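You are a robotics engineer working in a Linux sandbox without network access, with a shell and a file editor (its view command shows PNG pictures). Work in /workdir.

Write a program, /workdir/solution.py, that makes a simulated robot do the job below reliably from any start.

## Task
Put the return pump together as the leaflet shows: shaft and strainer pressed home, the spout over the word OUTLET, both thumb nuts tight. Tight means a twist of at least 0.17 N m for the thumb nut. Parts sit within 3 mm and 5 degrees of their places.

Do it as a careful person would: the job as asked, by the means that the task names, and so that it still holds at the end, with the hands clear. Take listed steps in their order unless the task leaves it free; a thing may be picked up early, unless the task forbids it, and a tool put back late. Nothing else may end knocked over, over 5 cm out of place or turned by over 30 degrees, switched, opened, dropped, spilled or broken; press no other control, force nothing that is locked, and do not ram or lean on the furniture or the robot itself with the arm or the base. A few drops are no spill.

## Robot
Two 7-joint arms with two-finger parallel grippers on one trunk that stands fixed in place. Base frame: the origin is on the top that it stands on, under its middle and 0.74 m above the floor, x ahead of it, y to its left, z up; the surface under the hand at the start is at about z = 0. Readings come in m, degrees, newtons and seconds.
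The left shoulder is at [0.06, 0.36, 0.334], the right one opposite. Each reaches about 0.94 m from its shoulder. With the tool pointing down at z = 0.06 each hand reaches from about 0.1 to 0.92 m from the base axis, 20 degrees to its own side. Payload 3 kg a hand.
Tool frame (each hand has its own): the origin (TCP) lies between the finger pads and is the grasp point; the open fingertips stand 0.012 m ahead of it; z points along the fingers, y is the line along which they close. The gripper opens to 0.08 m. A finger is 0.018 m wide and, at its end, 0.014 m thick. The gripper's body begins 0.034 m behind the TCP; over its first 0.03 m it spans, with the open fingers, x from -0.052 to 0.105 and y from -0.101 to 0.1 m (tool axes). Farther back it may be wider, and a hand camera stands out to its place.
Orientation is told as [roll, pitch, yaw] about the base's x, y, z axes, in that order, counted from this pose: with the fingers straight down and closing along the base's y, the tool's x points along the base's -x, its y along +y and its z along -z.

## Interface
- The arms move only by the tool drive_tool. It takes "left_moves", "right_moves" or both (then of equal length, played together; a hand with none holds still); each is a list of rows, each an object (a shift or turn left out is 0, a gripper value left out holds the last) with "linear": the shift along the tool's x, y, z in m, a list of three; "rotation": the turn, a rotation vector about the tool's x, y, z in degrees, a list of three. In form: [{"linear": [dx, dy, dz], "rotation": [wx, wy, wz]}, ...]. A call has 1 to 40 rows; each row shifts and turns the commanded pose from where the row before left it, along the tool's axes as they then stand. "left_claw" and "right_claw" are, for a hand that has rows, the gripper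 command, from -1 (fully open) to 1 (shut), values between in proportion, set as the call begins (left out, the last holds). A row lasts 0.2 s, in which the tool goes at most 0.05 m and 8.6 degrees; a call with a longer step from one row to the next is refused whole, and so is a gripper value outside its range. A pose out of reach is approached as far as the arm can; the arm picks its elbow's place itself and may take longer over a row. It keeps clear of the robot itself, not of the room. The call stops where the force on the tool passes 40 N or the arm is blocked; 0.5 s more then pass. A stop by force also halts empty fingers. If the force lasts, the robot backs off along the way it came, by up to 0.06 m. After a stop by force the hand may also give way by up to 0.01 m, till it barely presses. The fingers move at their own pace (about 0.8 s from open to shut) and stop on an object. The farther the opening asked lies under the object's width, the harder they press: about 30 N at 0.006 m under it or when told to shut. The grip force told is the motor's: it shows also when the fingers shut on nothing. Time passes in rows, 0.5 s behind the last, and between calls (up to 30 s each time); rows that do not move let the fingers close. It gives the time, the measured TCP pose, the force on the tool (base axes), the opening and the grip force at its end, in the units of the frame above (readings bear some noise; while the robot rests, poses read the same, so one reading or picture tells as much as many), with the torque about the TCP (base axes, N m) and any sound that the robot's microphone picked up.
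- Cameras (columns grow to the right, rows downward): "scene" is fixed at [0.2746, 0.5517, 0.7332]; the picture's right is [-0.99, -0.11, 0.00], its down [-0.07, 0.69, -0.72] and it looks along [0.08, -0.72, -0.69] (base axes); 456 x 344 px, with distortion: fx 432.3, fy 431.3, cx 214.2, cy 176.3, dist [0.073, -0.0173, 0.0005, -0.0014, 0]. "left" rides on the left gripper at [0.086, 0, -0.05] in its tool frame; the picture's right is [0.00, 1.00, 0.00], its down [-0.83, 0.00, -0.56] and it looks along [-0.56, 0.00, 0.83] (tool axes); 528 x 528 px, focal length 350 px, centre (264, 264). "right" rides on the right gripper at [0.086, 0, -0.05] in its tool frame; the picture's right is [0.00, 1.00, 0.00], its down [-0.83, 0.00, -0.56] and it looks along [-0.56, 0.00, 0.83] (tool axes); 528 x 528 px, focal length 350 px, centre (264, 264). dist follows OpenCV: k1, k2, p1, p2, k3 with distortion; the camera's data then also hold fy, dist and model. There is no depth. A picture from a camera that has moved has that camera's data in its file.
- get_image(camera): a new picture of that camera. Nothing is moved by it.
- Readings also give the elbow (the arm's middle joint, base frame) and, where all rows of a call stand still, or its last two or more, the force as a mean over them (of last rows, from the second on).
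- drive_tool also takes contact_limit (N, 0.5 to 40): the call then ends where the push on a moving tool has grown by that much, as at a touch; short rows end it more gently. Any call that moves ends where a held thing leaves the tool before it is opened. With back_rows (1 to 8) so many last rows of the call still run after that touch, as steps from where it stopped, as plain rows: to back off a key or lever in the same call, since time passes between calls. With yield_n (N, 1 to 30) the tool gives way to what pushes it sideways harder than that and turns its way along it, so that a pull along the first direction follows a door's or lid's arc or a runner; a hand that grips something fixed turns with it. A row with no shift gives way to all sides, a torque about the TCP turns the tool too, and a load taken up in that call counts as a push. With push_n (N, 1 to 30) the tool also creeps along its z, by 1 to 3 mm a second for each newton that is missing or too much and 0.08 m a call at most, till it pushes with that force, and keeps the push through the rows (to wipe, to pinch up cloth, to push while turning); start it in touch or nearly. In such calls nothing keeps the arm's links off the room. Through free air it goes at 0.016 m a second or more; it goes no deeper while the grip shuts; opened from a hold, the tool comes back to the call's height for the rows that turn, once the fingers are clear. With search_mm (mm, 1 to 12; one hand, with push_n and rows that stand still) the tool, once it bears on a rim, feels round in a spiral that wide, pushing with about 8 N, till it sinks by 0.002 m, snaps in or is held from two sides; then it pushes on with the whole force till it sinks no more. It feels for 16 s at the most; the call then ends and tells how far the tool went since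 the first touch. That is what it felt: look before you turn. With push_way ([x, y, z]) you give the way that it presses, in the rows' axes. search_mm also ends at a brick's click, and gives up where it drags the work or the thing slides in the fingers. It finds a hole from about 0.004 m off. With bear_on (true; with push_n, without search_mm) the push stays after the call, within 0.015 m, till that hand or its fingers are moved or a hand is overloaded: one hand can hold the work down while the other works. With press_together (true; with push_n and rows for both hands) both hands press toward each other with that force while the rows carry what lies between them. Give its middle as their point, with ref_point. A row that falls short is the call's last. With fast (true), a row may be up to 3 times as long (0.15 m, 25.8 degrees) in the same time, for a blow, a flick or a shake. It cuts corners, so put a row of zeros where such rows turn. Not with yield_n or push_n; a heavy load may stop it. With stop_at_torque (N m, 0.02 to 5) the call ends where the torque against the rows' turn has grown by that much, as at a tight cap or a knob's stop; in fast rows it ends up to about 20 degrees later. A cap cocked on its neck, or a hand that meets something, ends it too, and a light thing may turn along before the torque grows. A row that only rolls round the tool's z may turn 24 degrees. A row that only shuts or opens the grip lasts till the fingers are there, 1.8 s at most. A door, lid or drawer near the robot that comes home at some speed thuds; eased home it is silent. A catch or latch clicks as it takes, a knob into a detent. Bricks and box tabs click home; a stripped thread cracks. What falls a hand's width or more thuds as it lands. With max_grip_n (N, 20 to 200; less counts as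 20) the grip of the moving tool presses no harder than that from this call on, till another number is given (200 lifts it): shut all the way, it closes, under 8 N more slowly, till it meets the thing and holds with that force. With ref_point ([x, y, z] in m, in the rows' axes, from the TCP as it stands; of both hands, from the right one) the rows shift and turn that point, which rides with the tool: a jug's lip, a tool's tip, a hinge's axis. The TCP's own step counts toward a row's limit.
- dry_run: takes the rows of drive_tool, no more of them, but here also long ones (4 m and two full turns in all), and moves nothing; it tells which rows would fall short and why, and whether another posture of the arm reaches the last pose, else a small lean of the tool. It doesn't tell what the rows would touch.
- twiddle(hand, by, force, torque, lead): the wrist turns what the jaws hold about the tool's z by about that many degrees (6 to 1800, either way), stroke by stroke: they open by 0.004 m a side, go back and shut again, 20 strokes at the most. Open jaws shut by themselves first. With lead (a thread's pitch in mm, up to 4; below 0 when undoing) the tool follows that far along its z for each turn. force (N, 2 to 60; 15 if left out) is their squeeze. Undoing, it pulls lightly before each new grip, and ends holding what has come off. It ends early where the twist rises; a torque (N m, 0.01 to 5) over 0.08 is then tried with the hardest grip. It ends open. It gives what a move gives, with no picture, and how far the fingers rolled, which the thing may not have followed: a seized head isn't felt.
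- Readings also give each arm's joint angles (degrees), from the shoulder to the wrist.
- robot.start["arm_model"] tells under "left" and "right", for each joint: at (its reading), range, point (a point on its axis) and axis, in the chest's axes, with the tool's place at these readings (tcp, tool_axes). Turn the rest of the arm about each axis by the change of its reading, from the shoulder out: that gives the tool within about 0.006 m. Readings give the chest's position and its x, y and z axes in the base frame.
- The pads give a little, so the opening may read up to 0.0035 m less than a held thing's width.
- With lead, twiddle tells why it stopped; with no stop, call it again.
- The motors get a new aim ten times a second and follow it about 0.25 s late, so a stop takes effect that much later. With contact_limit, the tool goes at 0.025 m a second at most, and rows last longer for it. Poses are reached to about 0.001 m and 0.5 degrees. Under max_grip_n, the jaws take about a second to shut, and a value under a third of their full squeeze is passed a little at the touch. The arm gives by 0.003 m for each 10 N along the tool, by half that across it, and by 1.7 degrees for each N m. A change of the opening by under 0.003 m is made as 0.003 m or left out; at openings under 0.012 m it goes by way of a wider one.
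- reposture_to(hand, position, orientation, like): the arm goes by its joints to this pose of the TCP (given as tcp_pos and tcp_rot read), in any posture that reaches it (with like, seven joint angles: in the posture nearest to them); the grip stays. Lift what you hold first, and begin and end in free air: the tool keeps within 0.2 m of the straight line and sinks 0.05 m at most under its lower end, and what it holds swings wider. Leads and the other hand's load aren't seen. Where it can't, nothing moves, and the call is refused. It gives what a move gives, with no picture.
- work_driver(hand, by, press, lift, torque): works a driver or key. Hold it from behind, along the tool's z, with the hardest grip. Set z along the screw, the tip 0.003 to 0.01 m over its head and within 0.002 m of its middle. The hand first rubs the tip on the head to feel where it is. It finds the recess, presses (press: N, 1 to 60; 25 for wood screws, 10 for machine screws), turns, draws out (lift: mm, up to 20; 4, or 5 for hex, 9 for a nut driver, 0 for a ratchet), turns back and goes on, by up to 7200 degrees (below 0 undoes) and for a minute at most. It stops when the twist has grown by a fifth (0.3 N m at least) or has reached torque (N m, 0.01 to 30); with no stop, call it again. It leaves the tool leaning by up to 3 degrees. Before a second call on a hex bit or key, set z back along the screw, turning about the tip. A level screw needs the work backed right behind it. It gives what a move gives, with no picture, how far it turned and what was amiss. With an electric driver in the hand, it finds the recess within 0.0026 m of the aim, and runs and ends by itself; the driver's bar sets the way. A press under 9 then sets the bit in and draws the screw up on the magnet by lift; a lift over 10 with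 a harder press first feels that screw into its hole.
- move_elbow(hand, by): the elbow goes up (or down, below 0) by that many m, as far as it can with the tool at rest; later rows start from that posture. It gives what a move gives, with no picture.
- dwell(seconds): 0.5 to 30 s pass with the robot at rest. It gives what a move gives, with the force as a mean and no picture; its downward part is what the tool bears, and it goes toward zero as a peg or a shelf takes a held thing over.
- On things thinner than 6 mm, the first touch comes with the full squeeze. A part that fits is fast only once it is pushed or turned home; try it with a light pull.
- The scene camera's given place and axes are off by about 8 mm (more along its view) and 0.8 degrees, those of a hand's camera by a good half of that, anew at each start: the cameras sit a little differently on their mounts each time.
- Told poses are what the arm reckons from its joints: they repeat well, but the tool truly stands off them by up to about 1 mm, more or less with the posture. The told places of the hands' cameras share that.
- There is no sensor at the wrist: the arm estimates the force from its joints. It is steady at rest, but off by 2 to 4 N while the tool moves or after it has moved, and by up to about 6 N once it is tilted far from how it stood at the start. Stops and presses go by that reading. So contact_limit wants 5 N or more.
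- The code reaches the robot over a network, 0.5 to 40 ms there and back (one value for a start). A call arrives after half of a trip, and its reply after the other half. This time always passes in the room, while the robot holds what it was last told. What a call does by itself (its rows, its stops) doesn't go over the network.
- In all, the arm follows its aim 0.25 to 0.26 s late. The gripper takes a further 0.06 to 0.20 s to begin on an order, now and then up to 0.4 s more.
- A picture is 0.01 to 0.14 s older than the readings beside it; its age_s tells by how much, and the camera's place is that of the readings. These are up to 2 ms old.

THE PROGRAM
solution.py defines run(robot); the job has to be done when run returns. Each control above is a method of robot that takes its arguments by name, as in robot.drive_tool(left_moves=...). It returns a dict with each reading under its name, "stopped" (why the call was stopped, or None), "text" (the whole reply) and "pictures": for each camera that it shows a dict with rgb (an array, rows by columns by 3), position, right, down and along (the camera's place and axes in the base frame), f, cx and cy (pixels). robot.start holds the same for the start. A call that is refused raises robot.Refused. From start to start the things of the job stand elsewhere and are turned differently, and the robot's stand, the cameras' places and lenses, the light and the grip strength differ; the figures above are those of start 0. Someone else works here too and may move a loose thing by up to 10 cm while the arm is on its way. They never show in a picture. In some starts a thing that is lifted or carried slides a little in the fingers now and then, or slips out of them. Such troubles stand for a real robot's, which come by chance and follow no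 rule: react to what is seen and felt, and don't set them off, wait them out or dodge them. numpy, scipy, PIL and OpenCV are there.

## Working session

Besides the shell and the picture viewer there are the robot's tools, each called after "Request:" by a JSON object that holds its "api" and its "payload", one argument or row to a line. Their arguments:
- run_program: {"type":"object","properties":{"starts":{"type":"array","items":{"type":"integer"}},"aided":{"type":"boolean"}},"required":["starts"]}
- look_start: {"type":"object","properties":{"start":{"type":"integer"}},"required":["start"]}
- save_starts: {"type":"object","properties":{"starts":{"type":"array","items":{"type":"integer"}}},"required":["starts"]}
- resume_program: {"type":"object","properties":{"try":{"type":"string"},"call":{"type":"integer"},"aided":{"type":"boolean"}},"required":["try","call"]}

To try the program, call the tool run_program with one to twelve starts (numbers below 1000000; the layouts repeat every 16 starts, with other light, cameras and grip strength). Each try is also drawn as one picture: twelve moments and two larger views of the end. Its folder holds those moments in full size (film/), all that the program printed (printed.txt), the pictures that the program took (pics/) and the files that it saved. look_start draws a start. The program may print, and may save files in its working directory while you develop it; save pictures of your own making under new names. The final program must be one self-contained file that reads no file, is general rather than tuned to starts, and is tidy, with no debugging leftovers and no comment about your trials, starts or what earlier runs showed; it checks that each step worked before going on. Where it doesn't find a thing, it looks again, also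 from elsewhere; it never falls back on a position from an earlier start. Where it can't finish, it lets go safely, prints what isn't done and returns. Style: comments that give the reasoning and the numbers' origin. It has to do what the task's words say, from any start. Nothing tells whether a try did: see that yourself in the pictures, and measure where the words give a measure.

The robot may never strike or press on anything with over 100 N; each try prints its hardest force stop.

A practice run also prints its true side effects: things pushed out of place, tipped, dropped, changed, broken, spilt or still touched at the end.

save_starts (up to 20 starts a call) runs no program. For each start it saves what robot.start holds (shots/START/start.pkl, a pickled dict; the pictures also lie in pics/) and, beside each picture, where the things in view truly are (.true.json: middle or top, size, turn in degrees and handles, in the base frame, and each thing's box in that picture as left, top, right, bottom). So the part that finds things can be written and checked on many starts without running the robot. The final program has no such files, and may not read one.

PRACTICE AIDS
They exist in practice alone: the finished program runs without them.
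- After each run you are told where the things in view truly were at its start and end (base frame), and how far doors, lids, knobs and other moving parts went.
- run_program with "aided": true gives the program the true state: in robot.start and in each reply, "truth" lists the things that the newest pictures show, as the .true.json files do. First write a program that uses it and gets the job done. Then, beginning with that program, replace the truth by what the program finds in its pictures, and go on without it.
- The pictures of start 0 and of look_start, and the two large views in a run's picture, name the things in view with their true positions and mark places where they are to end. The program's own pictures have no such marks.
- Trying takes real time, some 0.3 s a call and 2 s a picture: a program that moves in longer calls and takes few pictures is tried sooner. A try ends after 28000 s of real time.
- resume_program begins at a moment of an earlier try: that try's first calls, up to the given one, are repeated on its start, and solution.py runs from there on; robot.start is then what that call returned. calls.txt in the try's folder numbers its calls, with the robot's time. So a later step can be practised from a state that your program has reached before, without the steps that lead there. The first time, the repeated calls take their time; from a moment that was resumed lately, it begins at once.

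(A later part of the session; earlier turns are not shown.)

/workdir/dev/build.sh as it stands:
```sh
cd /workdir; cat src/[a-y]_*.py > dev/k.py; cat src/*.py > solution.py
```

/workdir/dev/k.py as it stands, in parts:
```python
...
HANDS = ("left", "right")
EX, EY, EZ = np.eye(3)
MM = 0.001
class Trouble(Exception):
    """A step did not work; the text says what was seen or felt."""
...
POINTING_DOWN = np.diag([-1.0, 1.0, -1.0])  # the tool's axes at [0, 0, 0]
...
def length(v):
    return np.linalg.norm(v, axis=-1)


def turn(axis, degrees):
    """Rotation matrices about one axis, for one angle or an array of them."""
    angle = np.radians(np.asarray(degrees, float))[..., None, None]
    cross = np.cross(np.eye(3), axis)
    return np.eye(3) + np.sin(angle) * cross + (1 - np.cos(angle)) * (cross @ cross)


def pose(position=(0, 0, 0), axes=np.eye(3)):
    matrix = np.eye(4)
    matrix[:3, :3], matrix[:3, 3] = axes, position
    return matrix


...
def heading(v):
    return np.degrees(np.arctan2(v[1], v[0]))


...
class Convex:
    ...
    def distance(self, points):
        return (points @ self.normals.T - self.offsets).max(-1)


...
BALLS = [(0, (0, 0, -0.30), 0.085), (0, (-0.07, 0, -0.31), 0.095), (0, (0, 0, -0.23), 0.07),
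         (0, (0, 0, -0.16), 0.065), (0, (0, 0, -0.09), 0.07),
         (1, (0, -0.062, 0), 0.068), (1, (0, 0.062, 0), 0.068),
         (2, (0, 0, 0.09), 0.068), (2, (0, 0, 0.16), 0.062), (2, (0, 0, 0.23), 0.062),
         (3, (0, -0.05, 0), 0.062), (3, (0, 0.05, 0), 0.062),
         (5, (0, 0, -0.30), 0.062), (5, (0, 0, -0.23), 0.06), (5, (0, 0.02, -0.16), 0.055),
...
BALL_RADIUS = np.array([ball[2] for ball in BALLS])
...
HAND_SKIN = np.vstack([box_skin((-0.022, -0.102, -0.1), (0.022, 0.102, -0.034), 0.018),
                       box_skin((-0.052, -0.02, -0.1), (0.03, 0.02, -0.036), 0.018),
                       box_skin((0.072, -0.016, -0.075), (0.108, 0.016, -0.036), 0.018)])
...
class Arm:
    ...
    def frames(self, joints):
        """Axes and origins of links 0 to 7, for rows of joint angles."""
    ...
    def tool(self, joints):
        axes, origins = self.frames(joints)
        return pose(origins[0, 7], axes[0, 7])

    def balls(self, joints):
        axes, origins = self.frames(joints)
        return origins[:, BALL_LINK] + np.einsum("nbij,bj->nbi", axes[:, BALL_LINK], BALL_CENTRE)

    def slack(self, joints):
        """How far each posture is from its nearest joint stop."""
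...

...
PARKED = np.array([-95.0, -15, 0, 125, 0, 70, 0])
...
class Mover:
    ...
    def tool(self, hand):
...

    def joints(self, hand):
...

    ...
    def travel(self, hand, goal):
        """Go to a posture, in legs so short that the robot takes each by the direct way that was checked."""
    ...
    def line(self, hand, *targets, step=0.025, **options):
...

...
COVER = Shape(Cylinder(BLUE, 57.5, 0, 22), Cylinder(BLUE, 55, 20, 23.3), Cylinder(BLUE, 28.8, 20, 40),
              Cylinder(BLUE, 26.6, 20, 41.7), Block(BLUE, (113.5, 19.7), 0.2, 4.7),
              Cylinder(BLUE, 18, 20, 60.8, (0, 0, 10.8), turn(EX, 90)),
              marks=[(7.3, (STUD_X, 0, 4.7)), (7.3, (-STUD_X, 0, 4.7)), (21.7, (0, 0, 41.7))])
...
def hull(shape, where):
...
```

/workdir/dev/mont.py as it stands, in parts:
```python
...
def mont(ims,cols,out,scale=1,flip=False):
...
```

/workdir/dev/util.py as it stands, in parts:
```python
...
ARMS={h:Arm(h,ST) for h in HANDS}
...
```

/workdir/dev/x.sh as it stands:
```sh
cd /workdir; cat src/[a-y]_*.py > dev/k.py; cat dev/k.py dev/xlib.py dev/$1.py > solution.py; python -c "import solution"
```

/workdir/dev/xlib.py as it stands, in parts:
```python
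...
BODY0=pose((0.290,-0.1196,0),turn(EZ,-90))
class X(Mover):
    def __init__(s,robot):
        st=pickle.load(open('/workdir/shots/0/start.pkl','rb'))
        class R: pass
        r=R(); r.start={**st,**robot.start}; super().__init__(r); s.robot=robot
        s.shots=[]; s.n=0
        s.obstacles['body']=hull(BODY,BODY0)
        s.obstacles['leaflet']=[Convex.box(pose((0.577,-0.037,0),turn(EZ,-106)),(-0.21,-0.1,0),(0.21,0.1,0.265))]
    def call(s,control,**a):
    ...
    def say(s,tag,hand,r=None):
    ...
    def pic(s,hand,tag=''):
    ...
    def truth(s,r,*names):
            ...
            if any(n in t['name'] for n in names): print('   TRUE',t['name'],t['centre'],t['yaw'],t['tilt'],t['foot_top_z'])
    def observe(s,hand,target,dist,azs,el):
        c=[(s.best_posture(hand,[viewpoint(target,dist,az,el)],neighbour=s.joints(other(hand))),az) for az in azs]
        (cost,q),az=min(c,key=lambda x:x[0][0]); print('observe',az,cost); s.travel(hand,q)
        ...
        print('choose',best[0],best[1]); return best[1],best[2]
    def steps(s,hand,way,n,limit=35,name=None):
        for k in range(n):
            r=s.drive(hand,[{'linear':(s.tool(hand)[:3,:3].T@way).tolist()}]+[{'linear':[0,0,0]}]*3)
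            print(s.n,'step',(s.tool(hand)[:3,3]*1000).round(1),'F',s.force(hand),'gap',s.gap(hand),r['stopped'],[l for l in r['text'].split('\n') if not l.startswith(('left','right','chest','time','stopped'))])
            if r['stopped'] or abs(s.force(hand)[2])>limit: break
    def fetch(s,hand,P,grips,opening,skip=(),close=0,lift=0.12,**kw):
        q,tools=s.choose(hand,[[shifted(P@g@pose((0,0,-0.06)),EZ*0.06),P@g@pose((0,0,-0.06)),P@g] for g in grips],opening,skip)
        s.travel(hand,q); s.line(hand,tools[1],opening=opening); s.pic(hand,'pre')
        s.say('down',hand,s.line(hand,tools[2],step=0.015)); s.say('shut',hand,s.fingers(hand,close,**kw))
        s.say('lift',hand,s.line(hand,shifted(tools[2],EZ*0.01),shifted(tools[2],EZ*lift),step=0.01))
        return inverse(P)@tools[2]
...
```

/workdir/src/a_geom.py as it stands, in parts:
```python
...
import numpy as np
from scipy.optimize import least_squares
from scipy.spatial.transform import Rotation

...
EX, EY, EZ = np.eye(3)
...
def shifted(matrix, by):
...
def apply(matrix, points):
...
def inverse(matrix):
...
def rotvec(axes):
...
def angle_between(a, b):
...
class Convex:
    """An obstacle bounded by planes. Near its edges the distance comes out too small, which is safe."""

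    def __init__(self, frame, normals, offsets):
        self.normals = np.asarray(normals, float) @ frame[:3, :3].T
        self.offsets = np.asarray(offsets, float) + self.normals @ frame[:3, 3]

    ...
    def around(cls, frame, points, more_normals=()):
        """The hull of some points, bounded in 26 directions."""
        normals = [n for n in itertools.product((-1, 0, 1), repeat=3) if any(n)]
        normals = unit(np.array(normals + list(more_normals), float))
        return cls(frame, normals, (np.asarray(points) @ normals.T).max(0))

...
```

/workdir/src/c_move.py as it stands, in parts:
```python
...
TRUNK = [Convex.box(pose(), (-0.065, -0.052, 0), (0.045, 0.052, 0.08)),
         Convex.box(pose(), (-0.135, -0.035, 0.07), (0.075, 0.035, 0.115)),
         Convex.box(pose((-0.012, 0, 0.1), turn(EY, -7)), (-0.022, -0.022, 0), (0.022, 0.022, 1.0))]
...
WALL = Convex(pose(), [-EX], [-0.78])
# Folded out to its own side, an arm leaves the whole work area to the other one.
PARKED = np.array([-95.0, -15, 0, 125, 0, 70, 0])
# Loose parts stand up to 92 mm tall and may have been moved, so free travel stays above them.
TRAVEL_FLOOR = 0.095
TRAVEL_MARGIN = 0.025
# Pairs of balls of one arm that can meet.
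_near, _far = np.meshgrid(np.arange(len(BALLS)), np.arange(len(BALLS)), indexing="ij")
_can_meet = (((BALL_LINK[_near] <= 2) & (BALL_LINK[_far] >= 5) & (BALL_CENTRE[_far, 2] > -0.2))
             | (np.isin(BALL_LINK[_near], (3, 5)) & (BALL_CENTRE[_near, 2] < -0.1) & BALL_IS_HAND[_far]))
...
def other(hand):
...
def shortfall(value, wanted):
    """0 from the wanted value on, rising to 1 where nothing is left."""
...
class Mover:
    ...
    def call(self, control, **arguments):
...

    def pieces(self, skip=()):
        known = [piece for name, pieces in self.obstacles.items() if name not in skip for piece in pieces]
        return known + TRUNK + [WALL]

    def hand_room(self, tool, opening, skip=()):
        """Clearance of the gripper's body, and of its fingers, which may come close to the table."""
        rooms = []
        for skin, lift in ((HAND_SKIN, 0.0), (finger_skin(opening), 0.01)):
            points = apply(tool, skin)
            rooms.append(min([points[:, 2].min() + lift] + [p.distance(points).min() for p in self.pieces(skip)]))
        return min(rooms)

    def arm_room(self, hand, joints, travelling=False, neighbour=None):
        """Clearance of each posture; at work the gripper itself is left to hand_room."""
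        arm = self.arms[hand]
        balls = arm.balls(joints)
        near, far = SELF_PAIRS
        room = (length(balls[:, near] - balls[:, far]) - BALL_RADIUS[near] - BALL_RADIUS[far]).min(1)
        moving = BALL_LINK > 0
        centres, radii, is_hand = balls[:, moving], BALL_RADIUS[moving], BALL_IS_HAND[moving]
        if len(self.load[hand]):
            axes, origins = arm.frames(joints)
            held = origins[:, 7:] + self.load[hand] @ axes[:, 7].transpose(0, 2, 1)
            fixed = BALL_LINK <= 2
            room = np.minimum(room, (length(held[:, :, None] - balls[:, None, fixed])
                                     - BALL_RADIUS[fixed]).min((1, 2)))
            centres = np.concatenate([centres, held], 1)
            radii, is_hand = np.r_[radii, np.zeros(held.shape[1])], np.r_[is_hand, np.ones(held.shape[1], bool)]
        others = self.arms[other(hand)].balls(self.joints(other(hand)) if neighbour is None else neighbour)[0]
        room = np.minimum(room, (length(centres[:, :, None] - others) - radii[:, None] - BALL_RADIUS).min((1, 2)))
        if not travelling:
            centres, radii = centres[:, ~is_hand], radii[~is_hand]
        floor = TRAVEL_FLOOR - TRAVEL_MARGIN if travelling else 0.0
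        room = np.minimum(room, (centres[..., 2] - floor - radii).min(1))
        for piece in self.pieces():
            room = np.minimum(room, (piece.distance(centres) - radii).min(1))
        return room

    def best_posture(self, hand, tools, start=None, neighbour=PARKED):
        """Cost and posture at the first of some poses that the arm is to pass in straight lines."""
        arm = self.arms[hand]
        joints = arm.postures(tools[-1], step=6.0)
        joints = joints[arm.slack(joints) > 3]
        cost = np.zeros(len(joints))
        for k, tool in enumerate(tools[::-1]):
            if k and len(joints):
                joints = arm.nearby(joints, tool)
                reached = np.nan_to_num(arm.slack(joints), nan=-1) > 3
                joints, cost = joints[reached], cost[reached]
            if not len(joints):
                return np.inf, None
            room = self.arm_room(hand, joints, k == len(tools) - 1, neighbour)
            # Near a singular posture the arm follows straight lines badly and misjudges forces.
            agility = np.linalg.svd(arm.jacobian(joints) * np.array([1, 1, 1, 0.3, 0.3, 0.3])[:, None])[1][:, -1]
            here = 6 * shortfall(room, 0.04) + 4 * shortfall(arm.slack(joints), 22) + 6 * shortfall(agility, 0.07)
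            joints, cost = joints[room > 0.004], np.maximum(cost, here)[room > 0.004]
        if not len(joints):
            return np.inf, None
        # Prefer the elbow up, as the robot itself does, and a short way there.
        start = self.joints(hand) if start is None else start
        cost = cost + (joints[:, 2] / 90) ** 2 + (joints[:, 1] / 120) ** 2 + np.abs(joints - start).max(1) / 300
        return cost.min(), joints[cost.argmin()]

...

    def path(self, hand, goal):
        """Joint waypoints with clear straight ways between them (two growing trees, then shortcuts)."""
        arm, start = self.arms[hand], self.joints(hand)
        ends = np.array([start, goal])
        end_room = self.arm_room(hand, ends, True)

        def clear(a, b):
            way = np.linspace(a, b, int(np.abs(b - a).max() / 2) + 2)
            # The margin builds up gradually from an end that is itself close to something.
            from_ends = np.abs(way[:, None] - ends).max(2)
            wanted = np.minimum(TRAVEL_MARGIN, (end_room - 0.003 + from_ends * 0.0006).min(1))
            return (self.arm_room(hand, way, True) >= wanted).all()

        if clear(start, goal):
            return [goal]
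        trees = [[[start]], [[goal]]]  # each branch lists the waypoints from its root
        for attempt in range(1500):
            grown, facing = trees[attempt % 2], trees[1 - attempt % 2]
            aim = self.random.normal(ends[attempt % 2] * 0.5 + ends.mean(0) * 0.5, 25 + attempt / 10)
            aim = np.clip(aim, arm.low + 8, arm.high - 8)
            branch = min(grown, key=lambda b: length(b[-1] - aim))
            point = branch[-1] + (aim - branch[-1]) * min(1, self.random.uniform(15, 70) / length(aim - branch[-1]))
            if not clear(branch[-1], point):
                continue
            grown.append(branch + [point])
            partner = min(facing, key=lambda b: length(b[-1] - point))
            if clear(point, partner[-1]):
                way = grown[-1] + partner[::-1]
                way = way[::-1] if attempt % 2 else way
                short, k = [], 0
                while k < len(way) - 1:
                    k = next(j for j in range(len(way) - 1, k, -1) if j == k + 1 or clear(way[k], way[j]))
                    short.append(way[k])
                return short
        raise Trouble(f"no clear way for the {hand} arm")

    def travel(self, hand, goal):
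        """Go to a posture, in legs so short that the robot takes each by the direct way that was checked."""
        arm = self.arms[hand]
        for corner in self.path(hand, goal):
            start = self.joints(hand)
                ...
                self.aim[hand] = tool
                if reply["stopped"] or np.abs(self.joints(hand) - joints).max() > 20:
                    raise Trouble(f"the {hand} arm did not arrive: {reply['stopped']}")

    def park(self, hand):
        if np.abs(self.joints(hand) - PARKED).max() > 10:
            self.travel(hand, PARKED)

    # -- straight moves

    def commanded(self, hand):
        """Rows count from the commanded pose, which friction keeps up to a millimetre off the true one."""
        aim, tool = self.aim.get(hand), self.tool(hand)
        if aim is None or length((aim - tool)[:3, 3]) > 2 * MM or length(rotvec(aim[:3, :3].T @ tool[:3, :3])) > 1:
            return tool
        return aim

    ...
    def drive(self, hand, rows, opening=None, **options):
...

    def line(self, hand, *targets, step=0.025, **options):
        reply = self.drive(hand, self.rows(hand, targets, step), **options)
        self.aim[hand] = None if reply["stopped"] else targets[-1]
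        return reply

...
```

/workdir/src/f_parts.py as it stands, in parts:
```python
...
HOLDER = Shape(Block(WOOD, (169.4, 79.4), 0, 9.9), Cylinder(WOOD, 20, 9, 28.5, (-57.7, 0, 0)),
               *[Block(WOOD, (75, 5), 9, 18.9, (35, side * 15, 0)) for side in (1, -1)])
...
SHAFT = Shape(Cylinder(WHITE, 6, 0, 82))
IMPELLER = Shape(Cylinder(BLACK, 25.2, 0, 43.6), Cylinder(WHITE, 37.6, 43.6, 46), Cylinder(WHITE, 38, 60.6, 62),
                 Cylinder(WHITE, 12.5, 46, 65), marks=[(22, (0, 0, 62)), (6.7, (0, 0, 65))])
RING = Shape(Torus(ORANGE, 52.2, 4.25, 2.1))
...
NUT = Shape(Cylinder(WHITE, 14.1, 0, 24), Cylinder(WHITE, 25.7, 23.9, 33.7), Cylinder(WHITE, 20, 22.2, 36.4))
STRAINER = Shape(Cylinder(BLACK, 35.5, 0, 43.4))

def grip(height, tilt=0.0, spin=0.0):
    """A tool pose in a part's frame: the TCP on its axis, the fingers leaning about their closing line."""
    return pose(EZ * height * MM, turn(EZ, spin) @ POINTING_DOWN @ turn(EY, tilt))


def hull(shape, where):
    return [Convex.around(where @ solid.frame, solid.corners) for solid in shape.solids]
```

```bash
cd /workdir; cat > dev/x4.py <<'EOF'
def run(robot):
    m=X(robot); W='left'; O='right'; Z=[{'linear':[0,0,0]}]
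    m.obstacles['cover']=hull(COVER,BODY0@pose((0,0,0.088)))
    arm=m.arms[W]
    def pair():
        a=arm.balls(m.joints(W))[0]; b=m.arms[O].balls(m.joints(O))[0]
        d=length(a[:,None]-b)-BALL_RADIUS[:,None]-BALL_RADIUS; i,j=np.unravel_index(d.argmin(),d.shape); return round(d.min(),3),BALLS[i],BALLS[j]
    data=[]
    for park in (PARKED,[-160,-15,0,125,0,70,0],[0,-70,0,150,0,30,0]):
        m.line(W,pose((0.38,-0.25,0.25),POINTING_DOWN))
        m.travel(O,np.array(park,float)); print(m.joints(O), m.tool(O)[:3,3])
        for yaw in (0,-90):
          for z in (0.07,0.14,0.22):
            for az in (10,60):
                d=turn(EZ,az)@EX; f=np.array([0.06,-0.36,z]); A=turn(EZ,yaw)@POINTING_DOWN
                if az==60 and z<0.2: continue
                m.line(W,pose(f+0.31*d+EZ*(0.22-z),A),pose(f+0.31*d,A))
                r=m.line(W,pose(f+0.08*d,A),step=0.02)
                print(yaw,z,az,round(length((m.tool(W)[:3,3]-f)[:2]),3),pair(),r['stopped'] and r['stopped'][:60],[l[:110] for l in r['text'].split('\n') if 'short' in l]); data.append((m.joints(W),m.joints(O)))
                m.aim[W]=None
                m.line(W,pose(f+0.31*d,A),pose(f+0.31*d+EZ*(0.22-z),A))
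    pickle.dump(data,open('data.pkl','wb'))
EOF
sh dev/x.sh x4
```

```text
(no output)
```

Request:
{"api": "resume_program", "payload": {
  "try": "030_start0",
  "call": 320,
  "aided": true
}}

```text
start 0: the program crashed; ended at 692 s after 57 calls; force stops 0; side effects: none; picture: runs/032_start0/film.png
truly, at the start (base frame, m): impeller middle [0.296, 0.044, 0.033], turned -42.0 degrees; orange seal ring middle [0.145, 0.077, 0.021], turned -74.0 degrees; blue pump cover middle [0.142, -0.193, 0.021], turned 61.0 degrees; ceramic shaft middle [0.119, 0.166, 0.051], turned -74.0 degrees; thumb nut middle [0.285, -0.353, 0.013], turned 62.0 degrees; thumb nut middle [0.237, -0.427, 0.013], turned 158.0 degrees; intake strainer middle [0.447, -0.345, 0.018], turned 138.0 degrees; leaflet middle [0.577, -0.037, 0.133], turned -106.0 degrees
truly, at the end (base frame, m): orange seal ring middle [0.291, -0.12, 0.086], turned -180.0 degrees; blue pump cover middle [0.274, -0.121, 0.109], turned -91.0 degrees; thumb nut middle [0.285, -0.353, 0.013], turned 62.0 degrees; thumb nut middle [0.29, -0.074, 0.111], turned 141.0 degrees; intake strainer middle [0.447, -0.345, 0.018], turned 138.0 degrees; leaflet middle [0.577, -0.037, 0.133], turned -106.0 degrees
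reach, approached as far as the arm can: row 8 (row 8: the arm would meet the other arm; shor']
0 0.22 60 0.174 (np.float64(0.017), (7, (0, -0.07, -0.068), 0.04), (0, (0, 0, -0.09), 0.07)) None ['left hand out of reach, approached as far as the arm can: row 8 (row 8: the arm would meet the other arm; shor']
-90 0.07 10 0.205 (np.float64(0.03), (7, (0, -0.07, -0.068), 0.04), (0, (0, 0, -0.23), 0.07)) None ["left hand out of reach, approached as far as the arm can: row 6 (row 6: the arm would meet the robot's body; s"]
-90 0.14 10 0.169 (np.float64(-0.003), (7, (0, -0.07, -0.068), 0.04), (0, (0, 0, -0.09), 0.07)) None ['left hand out of reach, approached as far as the arm can: row 8 (row 8: the arm would meet the other arm; shor']
-90 0.22 10 0.175 (np.float64(0.004), (7, (-0.04, -0.045, -0.12), 0.033), (1, (0, 0.062, 0), 0.068)) None ['left hand out of reach, approached as far as the arm can: row 8 (row 8: the arm would meet the other arm; shor']
-90 0.22 60 0.176 (np.float64(-0.005), (7, (-0.04, -0.045, -0.12), 0.033), (1, (0, -0.062, 0), 0.068)) None ['left hand out of reach, approached as far as the arm can: row 8 (row 8: the arm would meet the other arm; shor']
Traceback (most recent call last):
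  File "solution.py", line 280, in call
    reply = getattr(self.robot, control)(**arguments)
Refused: it found no way there; nothing moved

The above exception was the direct cause of the following exception:

Traceback (most recent call last):
  File "solution.py", line 866, in run
    m.travel(O,np.array(park,float)); print(m.joints(O), m.tool(O)[:3,3])
    ~~~~~~~~^^^^^^^^^^^^^^^^^^^^^^^^
  File "solution.py", line 412, in travel
    reply = self.call("reposture_to", hand=hand, position=tool[:3, 3].tolist(),
  File "solution.py", line 819, in call
    r=super().call(control,**a); s.n+=1; return r
  File "solution.py", line 282, in call
    raise Trouble(f"{control} was refused: {refusal}") from refusal
<run_path>.Trouble: reposture_to was refused: it found no way there; nothing moved
```

```bash
cd /workdir; sed 's/np.float64//; s/left hand out of reach, approached as far as the arm can//' runs/032_start0/printed.txt | cut -c1-230 | head -24
```

```text
[-91.8 -15.   -2.9 124.9  -0.8  70.3   0.8] [ 0.0188 -0.8328  0.4001]
0 0.07 10 0.215 ((0.031), (7, (0.092, 0, -0.056), 0.026), (0, (0, 0, -0.23), 0.07)) None [': row 6 (row 6: the arm would meet the other arm; shor']
0 0.14 10 0.195 ((0.016), (6, (-0.088, 0, 0.02), 0.052), (1, (0, 0.062, 0), 0.068)) None [': row 7 (row 7: the arm would meet the other arm; shor']
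0 0.22 10 0.223 ((0.003), (7, (0.092, 0, -0.056), 0.026), (1, (0, 0.062, 0), 0.068)) None [': row 5 (row 5: the arm would meet the other arm; shor']
0 0.22 60 0.2 ((0.013), (7, (0, -0.07, -0.068), 0.04), (1, (0, 0.062, 0), 0.068)) None [': row 6 (row 6: the arm would meet the other arm; shor']
-90 0.07 10 0.205 ((0.024), (6, (-0.088, 0, -0.03), 0.055), (1, (0, 0.062, 0), 0.068)) None [": row 6 (row 6: the arm would meet the robot's body; s"]
-90 0.14 10 0.195 ((0.012), (7, (-0.04, -0.045, -0.12), 0.033), (1, (0, 0.062, 0), 0.068)) None [': row 7 (row 7: the arm would meet the other arm; shor']
-90 0.22 10 0.244 ((0.018), (7, (0, -0.07, -0.068), 0.04), (1, (0, 0.062, 0), 0.068)) None [': row 4 (row 4: the arm would meet the other arm; shor']
-90 0.22 60 0.147 ((-0.005), (7, (-0.04, -0.045, -0.12), 0.033), (1, (0, 0.062, 0), 0.068)) None [': row 9 (row 9: the arm would meet the other arm; shor']
[-149.4  -15.2   -9.7  124.9   -2.6   70.2    2. ] [-0.3861 -0.5222  0.4001]
0 0.07 10 0.212 ((0.029), (7, (0.092, 0, -0.056), 0.026), (0, (0, 0, -0.23), 0.07)) None [": row 6 (row 6: the arm would meet the robot's body; s"]
0 0.14 10 0.177 ((0.0), (7, (0.092, 0, -0.056), 0.026), (0, (0, 0, -0.16), 0.065)) None [': row 8 (row 8: the arm would meet the other arm; shor']
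0 0.22 10 0.162 ((-0.017), (7, (0.092, 0, -0.056), 0.026), (0, (0, 0, -0.09), 0.07)) None [': row 8 (row 8: the arm would meet the other arm; shor']
0 0.22 60 0.174 ((0.017), (7, (0, -0.07, -0.068), 0.04), (0, (0, 0, -0.09), 0.07)) None [': row 8 (row 8: the arm would meet the other arm; shor']
-90 0.07 10 0.205 ((0.03), (7, (0, -0.07, -0.068), 0.04), (0, (0, 0, -0.23), 0.07)) None [": row 6 (row 6: the arm would meet the robot's body; s"]
-90 0.14 10 0.169 ((-0.003), (7, (0, -0.07, -0.068), 0.04), (0, (0, 0, -0.09), 0.07)) None [': row 8 (row 8: the arm would meet the other arm; shor']
-90 0.22 10 0.175 ((0.004), (7, (-0.04, -0.045, -0.12), 0.033), (1, (0, 0.062, 0), 0.068)) None [': row 8 (row 8: the arm would meet the other arm; shor']
-90 0.22 60 0.176 ((-0.005), (7, (-0.04, -0.045, -0.12), 0.033), (1, (0, -0.062, 0), 0.068)) None [': row 8 (row 8: the arm would meet the other arm; shor']
Traceback (most recent call last):
  File "solution.py", line 280, in call
    reply = getattr(self.robot, control)(**arguments)
```

```bash
cd /workdir
cd dev; cat mont.py; python - <<'EOF'
import pickle,numpy as np
from mont import mont
S=pickle.load(open('/workdir/runs/007_start9/shots.pkl','rb'))
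mont([s[1]['rgb'] for s in S],4,'/workdir/pics/m.png',0.75)
EOF
```

```text
import sys,pickle,numpy as np
from PIL import Image
def mont(ims,cols,out,scale=1,flip=False):
    ims=[Image.fromarray(i) if isinstance(i,np.ndarray) else i for i in ims]
    if flip: ims=[i.rotate(180) for i in ims]
    ims=[i.resize((int(i.width*scale),int(i.height*scale)),Image.LANCZOS) for i in ims]
    w=max(i.width for i in ims);h=max(i.height for i in ims)
    W=Image.new('RGB',(w*cols,h*((len(ims)+cols-1)//cols)))
    for k,i in enumerate(ims): W.paste(i,((k%cols)*w,(k//cols)*h))
    W.save(out)
if __name__=='__main__':
    S=pickle.load(open(sys.argv[1]+'/shots.pkl','rb'))
    idx=eval(sys.argv[2]); 
    mont([S[i][2]['rgb'] for i in idx],int(sys.argv[3]),'/workdir/pics/m.png',float(sys.argv[4]),len(sys.argv)>5)
```

View /workdir/pics/m.png

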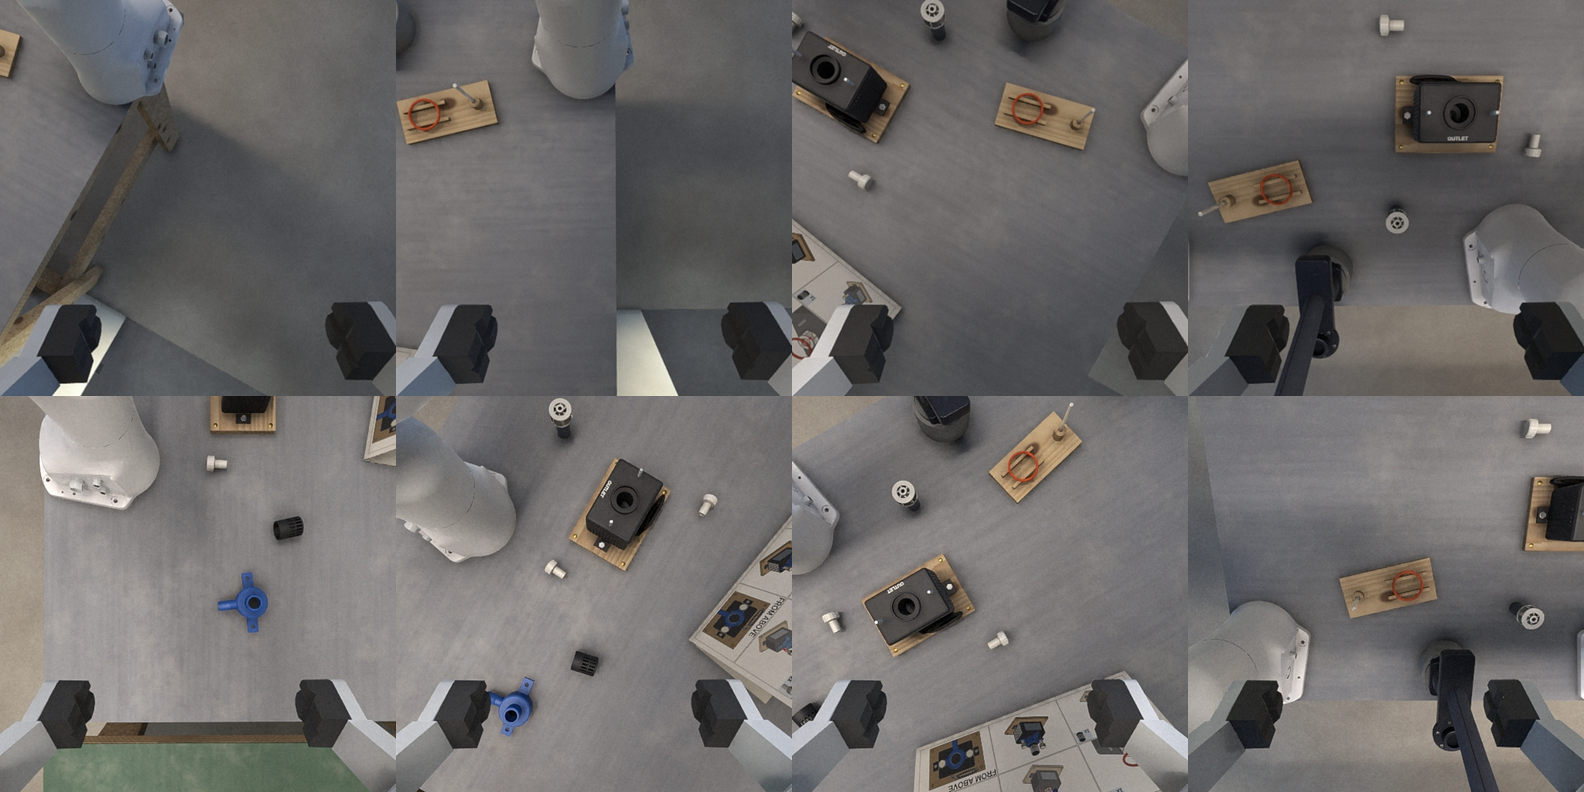

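```bash
cd /workdir; python - <<'EOF'
import re
p='src/c_move.py'; s=open(p).read()
s=s.replace('''TRAVEL_MARGIN = 0.025
''','''TRAVEL_MARGIN = 0.025
# The robot keeps its own distance from itself: a little in straight moves, more when it changes posture.
OWN_MARGIN = {False: 0.01, True: 0.022}
''')
s=s.replace('''    def pieces(self, skip=()):
        known = [piece for name, pieces in self.obstacles.items() if name not in skip for piece in pieces]
        return known + TRUNK + [WALL]
''','''    def pieces(self, skip=()):
        return [piece for name, pieces in self.obstacles.items() if name not in skip for piece in pieces] + [WALL]
''')
s=s.replace('''            rooms.append(min([points[:, 2].min() + lift] + [p.distance(points).min() for p in self.pieces(skip)]))
        return min(rooms)
''','''            rooms += [points[:, 2].min() + lift] + [p.distance(points).min() for p in self.pieces(skip)]
            rooms += [p.distance(points).min() - OWN_MARGIN[False] for p in TRUNK]
        return min(rooms)
''')
s=s.replace('''        if not travelling:
            centres, radii = centres[:, ~is_hand], radii[~is_hand]
''','''        if not travelling:
            centres, radii = centres[:, ~is_hand], radii[~is_hand]
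        for piece in TRUNK:
            room = np.minimum(room, (piece.distance(centres) - radii).min(1))
        room = room - OWN_MARGIN[travelling]
''')
old=s[s.index('    def path(self'):s.index('    # -- straight moves')]
new='''    def path(self, hand, goal):
        """Joint waypoints with clear straight ways between them: a low detour, else two growing trees."""
        arm, start = self.arms[hand], self.joints(hand)
        ends = np.array([start, goal])
        end_room = self.arm_room(hand, ends, True)

        def clear(a, b):
            way = np.linspace(a, b, int(np.abs(b - a).max() / 2) + 2)
            # The margin builds up gradually from an end that is itself close to something.
            from_ends = np.abs(way[:, None] - ends).max(2)
            wanted = np.minimum(TRAVEL_MARGIN, (end_room - 0.003 + from_ends * 0.0006).min(1))
            return (self.arm_room(hand, way, True) >= wanted).all()

        if clear(start, goal):
            return [goal]
        detours = start + self.random.uniform(0.1, 0.9, (400, 1)) * (goal - start)
        detours += self.random.normal(size=(400, 7)) * np.linspace(3, 30, 400)[:, None]
        detours = detours[(arm.slack(detours) > 5) & (self.arm_room(hand, detours, True) > TRAVEL_MARGIN)]
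        effort = length(detours[:, None] - ends).sum(1) + 300 * arm.frames(detours)[1][:, 7, 2]
        for detour in detours[effort.argsort()[:80]]:
            if clear(start, detour) and clear(detour, goal):
                return [detour, goal]
        trees = [[[start]], [[goal]]]  # each branch lists the waypoints from its root
        for attempt in range(1500):
            grown, facing = trees[attempt % 2], trees[1 - attempt % 2]
            aim = self.random.normal(ends[attempt % 2] * 0.5 + ends.mean(0) * 0.5, 25 + attempt / 10)
            aim = np.clip(aim, arm.low + 8, arm.high - 8)
            branch = min(grown, key=lambda b: length(b[-1] - aim))
            point = branch[-1] + (aim - branch[-1]) * min(1, self.random.uniform(15, 70) / length(aim - branch[-1]))
            if not clear(branch[-1], point):
                continue
            grown.append(branch + [point])
            partner = min(facing, key=lambda b: length(b[-1] - point))
            if clear(point, partner[-1]):
                way = grown[-1] + partner[::-1]
                way = way[::-1] if attempt % 2 else way
                short, k = [], 0
                while k < len(way) - 1:
                    k = next(j for j in range(len(way) - 1, k, -1) if j == k + 1 or clear(way[k], way[j]))
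                    short.append(way[k])
                return short
        raise Trouble(f"no clear way for the {hand} arm")

    def travel(self, hand, goal):
        """Go to a posture, in legs so short that the robot takes each by the direct way that was checked."""
        for corner in self.path(hand, goal):
            start = self.joints(hand)
            if np.abs(corner - start).max() > 1:
                for joints in np.linspace(start, corner, int(np.abs(corner - start).max() / 50) + 2)[1:]:
                    self.leg(hand, joints)

    def leg(self, hand, joints):
        """Rows carry a part gently, but only reposture_to also sets the elbow; each stands in for the other."""
        arm = self.arms[hand]
        tools = [arm.tool(q) for q in np.linspace(self.joints(hand), joints, 5)[1:]]
        if len(self.load[hand]) and self.in_reach(hand, *tools):
            self.glide(hand, *tools, step=0.02)
            if np.abs(self.joints(hand) - joints).max() < 12:
                return
        angles = Rotation.from_matrix(tools[-1][:3, :3] @ POINTING_DOWN).as_euler("xyz", degrees=True)
        try:
            reply = self.call("reposture_to", hand=hand, position=tools[-1][:3, 3].tolist(),
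                              orientation=angles.tolist(), like=joints.tolist())
        except Trouble:
            reply = self.glide(hand, tools[-1])
        self.aim[hand] = tools[-1]
        if reply["stopped"] or np.abs(self.joints(hand) - joints).max() > 35:
            raise Trouble(f"the {hand} arm did not arrive: {reply['stopped']}")

    def parked(self, hand, point):
        """The posture in which this arm is least in the way of work at a point: turned right away from it."""
        way = (point - self.arms[hand].shoulder)[:2] * (1, self.arms[hand].sign[0])
        if length(way) > 0.33:
            return PARKED
        return np.r_[np.clip(heading(way) - 180 if heading(way) > -90 else -80, -150, -80), PARKED[1:]]

    def make_way(self, hand, point):
        """Park the other arm, so that this one can work at a point."""
        goal = self.parked(other(hand), point)
        if np.abs(self.joints(other(hand)) - goal).max() > 20:
            self.travel(other(hand), goal)

'''
s=s.replace(old,new)
old=s[s.index('    def line(self'):]
new='''    def line(self, hand, *targets, step=0.025, opening=None, **options):
        """Go through some poses in straight lines, unless something stops the hand."""
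        rows = self.rows(hand, targets, step)
        for first in range(0, len(rows), 40):
            reply = self.drive(hand, rows[first:first + 40], opening, **options)
            if reply["stopped"]:
                break
        self.aim[hand] = None if reply["stopped"] else targets[-1]
        return reply

    def glide(self, hand, *targets, **options):
        """A straight move that is to meet nothing."""
        reply = self.line(hand, *targets, **options)
        if reply["stopped"] or length((self.tool(hand) - targets[-1])[:3, 3]) > 6 * MM:
            raise Trouble(f"the {hand} hand did not arrive: {reply['stopped'] or 'out of reach'}")
        return reply

    def in_reach(self, hand, *targets):
        rows = self.rows(hand, targets, 0.04)
        return len(rows) <= 40 and "fall short" not in self.call("dry_run", **{hand + "_moves": rows})["text"]

    def fingers(self, hand, opening, **options):
        return self.drive(hand, [{"linear": [0, 0, 0]}], opening, **options)


'''
s=s.replace(old,new)
s=s.replace('''    def best_posture(self, hand, tools, start=None, neighbour=PARKED):
        """Cost and posture at the first of some poses that the arm is to pass in straight lines."""
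        arm = self.arms[hand]
''','''    def best_posture(self, hand, tools, start=None):
        """Cost and posture at the first of some poses that the arm is to pass in straight lines."""
        arm, neighbour = self.arms[hand], self.parked(other(hand), tools[-1][:3, 3])
''')
open(p,'w').write(s)
EOF
sh dev/build.sh; cd dev; python - <<'EOF'
from util import *
for h in HANDS: print(h,ARMS[h].sign,ARMS[h].low,ARMS[h].high, ARMS[h].tool(PARKED)[:3,3])
S=pickle.load(open('/workdir/runs/007_start9/shots.pkl','rb'))
print(S[3][2].keys()); print(S[3][2].get('truth'))
EOF
```

```text
left [-1.  1. -1.  1. -1.  1. -1.] [-164.  -99. -164.    6. -164.  -33. -209.] [164.  99. 164. 174. 164. 179. 119.] [0.01860445 0.83315332 0.39967404]
right [1. 1. 1. 1. 1. 1. 1.] [-164.  -99. -164.    6. -164.  -33. -209.] [164.  99. 164. 174. 164. 179. 119.] [ 0.01860445 -0.83315332  0.39967404]
dict_keys(['left_tcp_pos', 'left_tcp_rot', 'left_force', 'left_torque', 'left_finger_gap', 'left_grasp_force', 'left_joint angles', 'left_elbow', 'right_tcp_pos', 'right_tcp_rot', 'right_force', 'right_torque', 'right_finger_gap', 'right_grasp_force', 'right_joint angles', 'right_elbow', "left joints allow a turn about the tool's z of", "right joints allow a turn about the tool's z of"])
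None
```

```bash
cd /workdir; python - <<'EOF'
p='src/c_move.py'; s=open(p).read()
s=s.replace('''OWN_MARGIN = {False: 0.01, True: 0.022}
''','''OWN_MARGIN, REPOSTURE_MARGIN = 0.01, 0.022
''')
s=s.replace("OWN_MARGIN[False]","OWN_MARGIN").replace("room - OWN_MARGIN[travelling]","room - own_margin")
s=s.replace("def arm_room(self, hand, joints, travelling=False, neighbour=None):","def arm_room(self, hand, joints, travelling=True, neighbour=None, own_margin=REPOSTURE_MARGIN):")
s=s.replace("k == len(tools) - 1, neighbour)","k == len(tools) - 1, neighbour, OWN_MARGIN)")
s=s.replace("self.arm_room(hand, ends, True)","self.arm_room(hand, ends)").replace("self.arm_room(hand, way, True)","self.arm_room(hand, way)").replace("self.arm_room(hand, detours, True)","self.arm_room(hand, detours)")
s=s.replace("np.clip(heading(way) - 180 if heading(way) > -90 else -80, -150, -80)","np.clip(heading(way) - 180, -150, -80)")
s=s.replace('''        except Trouble:
            reply = self.glide(hand, tools[-1])
''','''        except Trouble:
            if halve and np.abs(self.joints(hand) - joints).max() > 15:
                self.leg(hand, (self.joints(hand) + joints) / 2, halve - 1)
                return self.leg(hand, joints, halve - 1)
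            reply = self.glide(hand, tools[-1])
''').replace("def leg(self, hand, joints):","def leg(self, hand, joints, halve=2):")
open(p,'w').write(s)

p='src/f_parts.py'; s=open(p).read()
s=s[:s.index('def grip(')]+'''def hull(shape, where):
    return [Convex.around(where @ solid.frame, solid.corners) for solid in shape.solids]


def resting(shape, xy, yaw, lean=0.0, level=0.0):
    """The pose of a thing whose middle is over a point, its axis leaning that far towards that yaw."""
    axes = turn(EZ, yaw) @ turn(EY, lean)
    return pose(np.r_[xy - (axes @ shape.middle)[:2], level - (shape.corners @ axes[2]).min()], axes)


class Part:
    """A loose part. grip_at: where on its axis the fingers take it (mm); width: their gap there (mm);
    leans: the angles from the vertical at which its axis can come to rest."""

    def __init__(self, name, shape, grip_at, width, leans):
        self.name, self.shape, self.leans = name, shape, leans
        self.grip_at, self.width = grip_at * MM, width * MM
        self.where = None
        self.fitted = False

    @property
    def middle(self):
        return apply(self.where, self.shape.middle)

    @property
    def lean(self):
        return angle_between(self.where[:3, 2], EZ)


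def pump_parts():
    """The parts in the leaflet's order."""
    return [Part("shaft", SHAFT, 78, 6, (90,)),
            Part("impeller", IMPELLER, 60, 38, (0, 82)),
            Part("seal ring", RING, 2.1, 4.5, (0,)),
            Part("cover", COVER, 38, 28.8, (0,)),
            Part("first thumb nut", NUT, 30, 25, (90, 103, 0, 180)),
            Part("second thumb nut", NUT, 30, 25, (90, 103, 0, 180)),
            Part("strainer", STRAINER, 32, 35.5, (90, 0, 180))]


'''
open(p,'w').write(s)
EOF
cat > src/g_plan.py <<'EOF'
# ------------------------------------------------------------------ choosing a hand and a grip
STAND_OFF = 0.06  # from this far before a grip, the hand's camera has the part in the middle of its picture
TIPS = np.array([[0.009, 0, 0.012], [-0.009, 0, 0.012]])  # the corners of the fingertips


def grip(height, tilt=0.0, spin=0.0):
    """A tool pose in a part's frame: the TCP on its axis, the fingers leaning about their closing line."""
    return pose(EZ * height, turn(EZ, spin) @ POINTING_DOWN @ turn(EY, tilt))


def spun(where, step=30):
    """A round part's pose in all its turns."""
    return [where @ pose(axes=turn(EZ, spin)) for spin in range(0, 360, step)]


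def grips(part, where):
    """All grips on a part at rest, in its own frame, each with its angle to the part's axis."""
    lying = abs(where[2, 2]) < 0.9
    found = []
    for tilt, spin in itertools.product(range(-180, 180, 15), (0, 180) if lying else range(0, 360, 30)):
        held, floor = grip(part.grip_at, tilt, spin), 1.0 * MM
        if part.shape is RING:
            # Squeezed from outside the ring gives way, so it is pinched by its wall, near the fingertips.
            wall = [pose(turn(EZ, spin + side) @ EX * RING.solids[0].radius) for side in (90, -90)]
            choices = [place @ held @ pose((0, 0, -0.008)) for place in wall]
        else:
            choices = [held]
            if not lying:
                floor = apply(where, EZ * part.grip_at)[2] - 0.012
        for held in choices:
            tool = where @ held
            if angle_between(tool[:3, 2], -EZ) < (62 if lying else 47):
                tool = shifted(tool, EZ * max(0, floor - apply(tool, TIPS)[:, 2].min()))
                found.append((abs(tilt), inverse(where) @ tool))
    return found


def lifted(tool, part, held, level):
    """The tool pose raised until the part in it, and the fingers, are at least at this level."""
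    lowest = min(apply(tool @ inverse(held), part.shape.corners)[:, 2].min(), tool[2, 3] - 0.02)
    return shifted(tool, EZ * max(0.0, level - lowest))


class Plan:
    """One hand takes a part with a certain grip and brings it to a target pose."""

    def __init__(self, cost, hand=None, held=None, target=None):
        self.cost, self.hand, self.held, self.target = cost, hand, held, target


class Planner(Mover):
    def __init__(self, robot):
        super().__init__(robot)
        self.setbacks = []  # (hand, tool pose) of grips and seats that did not work out

    def opening(self, part):
        """Wide enough for some millimetres of error; inside the ring there is less room."""
        return part.width + (0.012 if part.shape is RING else 0.018)

    def way_to_grip(self, part, tool):
        """Free air, stand-off and grip."""
        stand_off = tool @ pose((0, 0, -STAND_OFF))
        return [shifted(stand_off, EZ * max(0.03, TRAVEL_FLOOR + 0.05 - stand_off[2, 3])), stand_off, tool]

    def way_to_seat(self, part, held, target):
        """Free air and seat."""
        tool = target @ held
        level = max([TRAVEL_FLOOR] + [piece.top + 0.028 for piece in self.pieces([part.name])
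                                      if piece.distance(target[:3, 3] * (1, 1, 0) + EZ * (piece.top - MM)) < 0.05])
        return [lifted(tool, part, held, level), tool]

    def way_cost(self, hand, part, tools, opening):
        room = min(self.hand_room(tool, opening, [part.name]) for tool in tools[::-1][:2])
        if room < 1.5 * MM:
            return np.inf
        tried = sum(who == hand and length((tool - tools[-1])[:3, 3]) < 0.03
                    and length(rotvec(tool[:3, :3].T @ tools[-1][:3, :3])) < 25 for who, tool in self.setbacks)
        return self.best_posture(hand, tools, start=READY)[0] + 2 * shortfall(room, 0.012) + 2 * tried

    def plan(self, part, where, targets, tilt_cost, worst):
        """The cheapest way from a pose to one of some target poses, if one costs less than the worst."""
        best, known = Plan(worst), {}
        for tilt, held in sorted(grips(part, where), key=lambda found: tilt_cost(found[0])):
            if tilt_cost(tilt) + 1.0 > best.cost:
                break
            body = apply(held, HAND_SKIN)
            if min(piece.distance(body).min() for piece in hull(part.shape, pose())) < 4 * MM:
                continue
            for hand in HANDS:
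                cost = tilt_cost(tilt) + self.way_cost(hand, part, self.way_to_grip(part, where @ held),
                                                       self.opening(part))
                for target in targets:
                    tool = target @ held
                    if cost + 0.4 > best.cost or angle_between(tool[:3, 2], -EZ) > 65:
                        continue
                    key = hand, (tool.round(3) + 0.0).tobytes()
                    if key not in known:
                        known[key] = self.way_cost(hand, part, self.way_to_seat(part, held, target),
                                                   part.width + 0.008)
                    if cost + known[key] < best.cost:
                        best = Plan(cost + known[key], hand, held, target)
        return best if best.hand else None


EOF
python - <<'EOF'
p='/workdir/src/a_geom.py'; s=open(p).read()
s=s.replace('''    def __init__(self, frame, normals, offsets):
''','''    def __init__(self, frame, normals, offsets, top=0.0):
        self.top = top
''').replace('''        return cls(frame, normals, (np.asarray(points) @ normals.T).max(0))''','''        return cls(frame, normals, (np.asarray(points) @ normals.T).max(0), apply(frame, points)[:, 2].max())''')
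s=s.replace("from scipy.optimize import least_squares\n","")
open(p,'w').write(s)
p='/workdir/src/c_move.py'; s=open(p).read()
s=s.replace('''PARKED = np.array([-95.0, -15, 0, 125, 0, 70, 0])
''','''PARKED = np.array([-95.0, -15, 0, 125, 0, 70, 0])
# A posture in the middle of the work area, with all joints far from their stops.
READY = np.array([35.0, 10, 0, 125, 0, 45, -45])
''')
open(p,'w').write(s)
p='/workdir/dev/xlib.py'; s=open(p).read()
s=s.replace("class X(Mover)","class X(Planner)")
s=s[:s.index('    def observe(')]+s[s.index('    def steps('):s.index('    def fetch(')]+'''    def take(s,part,p):
        h=p.hand; way=s.way_to_grip(part,part.where@p.held); s.make_way(h,part.middle)
        s.travel(h,s.best_posture(h,way)[1]); s.glide(h,way[1],opening=s.opening(part)); s.pic(h,'pre')
        s.say('down',h,s.line(h,way[2],step=0.01)); s.say('shut',h,s.fingers(h,0))
        s.obstacles.pop(part.name,None)
        s.load[h]=apply(inverse(p.held),part.shape.corners[::3])
        s.say('lift',h,s.line(h,shifted(way[2],EZ*0.01),lifted(way[2],part,p.held,TRAVEL_FLOOR),step=0.01))
    def carry(s,part,p):
        h=p.hand; way=s.way_to_seat(part,p.held,p.target); s.make_way(h,p.target[:3,3])
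        s.travel(h,s.best_posture(h,way)[1]); s.glide(h,way[0]); s.say('carried',h); return way[1]
    def let_go(s,part,p):
        h=p.hand; s.load[h]=np.zeros((0,3)); s.drive(h,[{'linear':[0,0,0]}]*3,part.width+0.012); s.truth(s.pic(h,'rel'),part.name.split()[-1])
        s.line(h,shifted(s.tool(h),EZ*0.11),step=0.015); s.truth(s.pic(h,'up'),part.name.split()[-1])
'''
open(p,'w').write(s)
EOF
cat > dev/x4.py <<'EOF'
def run(robot):
    m=X(robot); Z=[{'linear':[0,0,0]}]
    m.obstacles['cover']=hull(COVER,BODY0@pose((0,0,0.088)))
    m.obstacles['nut1']=hull(NUT,BODY0@pose((-0.046,0,0.093)))
    m.obstacles['holder']=hull(HOLDER,pose((0.1352,0.1107,0),turn(EZ,-73.87)))
    P=pump_parts(); nut,st=P[5],P[6]
    nut.where=pose((0.29315,-0.33648,0.0126),turn(EZ,62+180)@turn(EY,90))
    st.where=pose((0.463,-0.3591,0.0179),turn(EZ,138)@turn(EY,90))
    for p in (nut,st): m.obstacles[p.name]=hull(p.shape,p.where)
    for part,spot in ((st,(0.40,-0.33)),(nut,(0.33,0.12))):
      for rep in range(2):
        t=time.time()
        p=m.plan(part,part.where,spun(resting(part.shape,spot,0)),lambda t:abs(t-45)/30,8)
        stand=p is not None
        if not stand:
            p=m.plan(part,part.where,[resting(part.shape,spot,y,90) for y in (90,120,150)],lambda t:abs(t-90)/30,9)
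        print(part.name,stand,p.cost,p.hand,rotvec(p.held[:3,:3]),p.held[:3,3],time.time()-t)
        m.take(part,p); T=m.carry(part,p); h=p.hand
        m.glide(h,shifted(T,EZ*0.006),step=0.01); m.truth(m.pic(h,'hover'),part.name.split()[-1])
        m.say('touch',h,m.line(h,shifted(T,-EZ*0.004),step=0.001,contact_limit=6)); print('target',T[:3,3],p.target[:3,3]); m.truth(m.pic(h,'touch'),part.name.split()[-1])
        m.let_go(part,p); part.where=p.target; m.obstacles[part.name]=hull(part.shape,part.where)
        if stand: break
EOF
sh dev/x.sh x4
```

```text
(no output)
```

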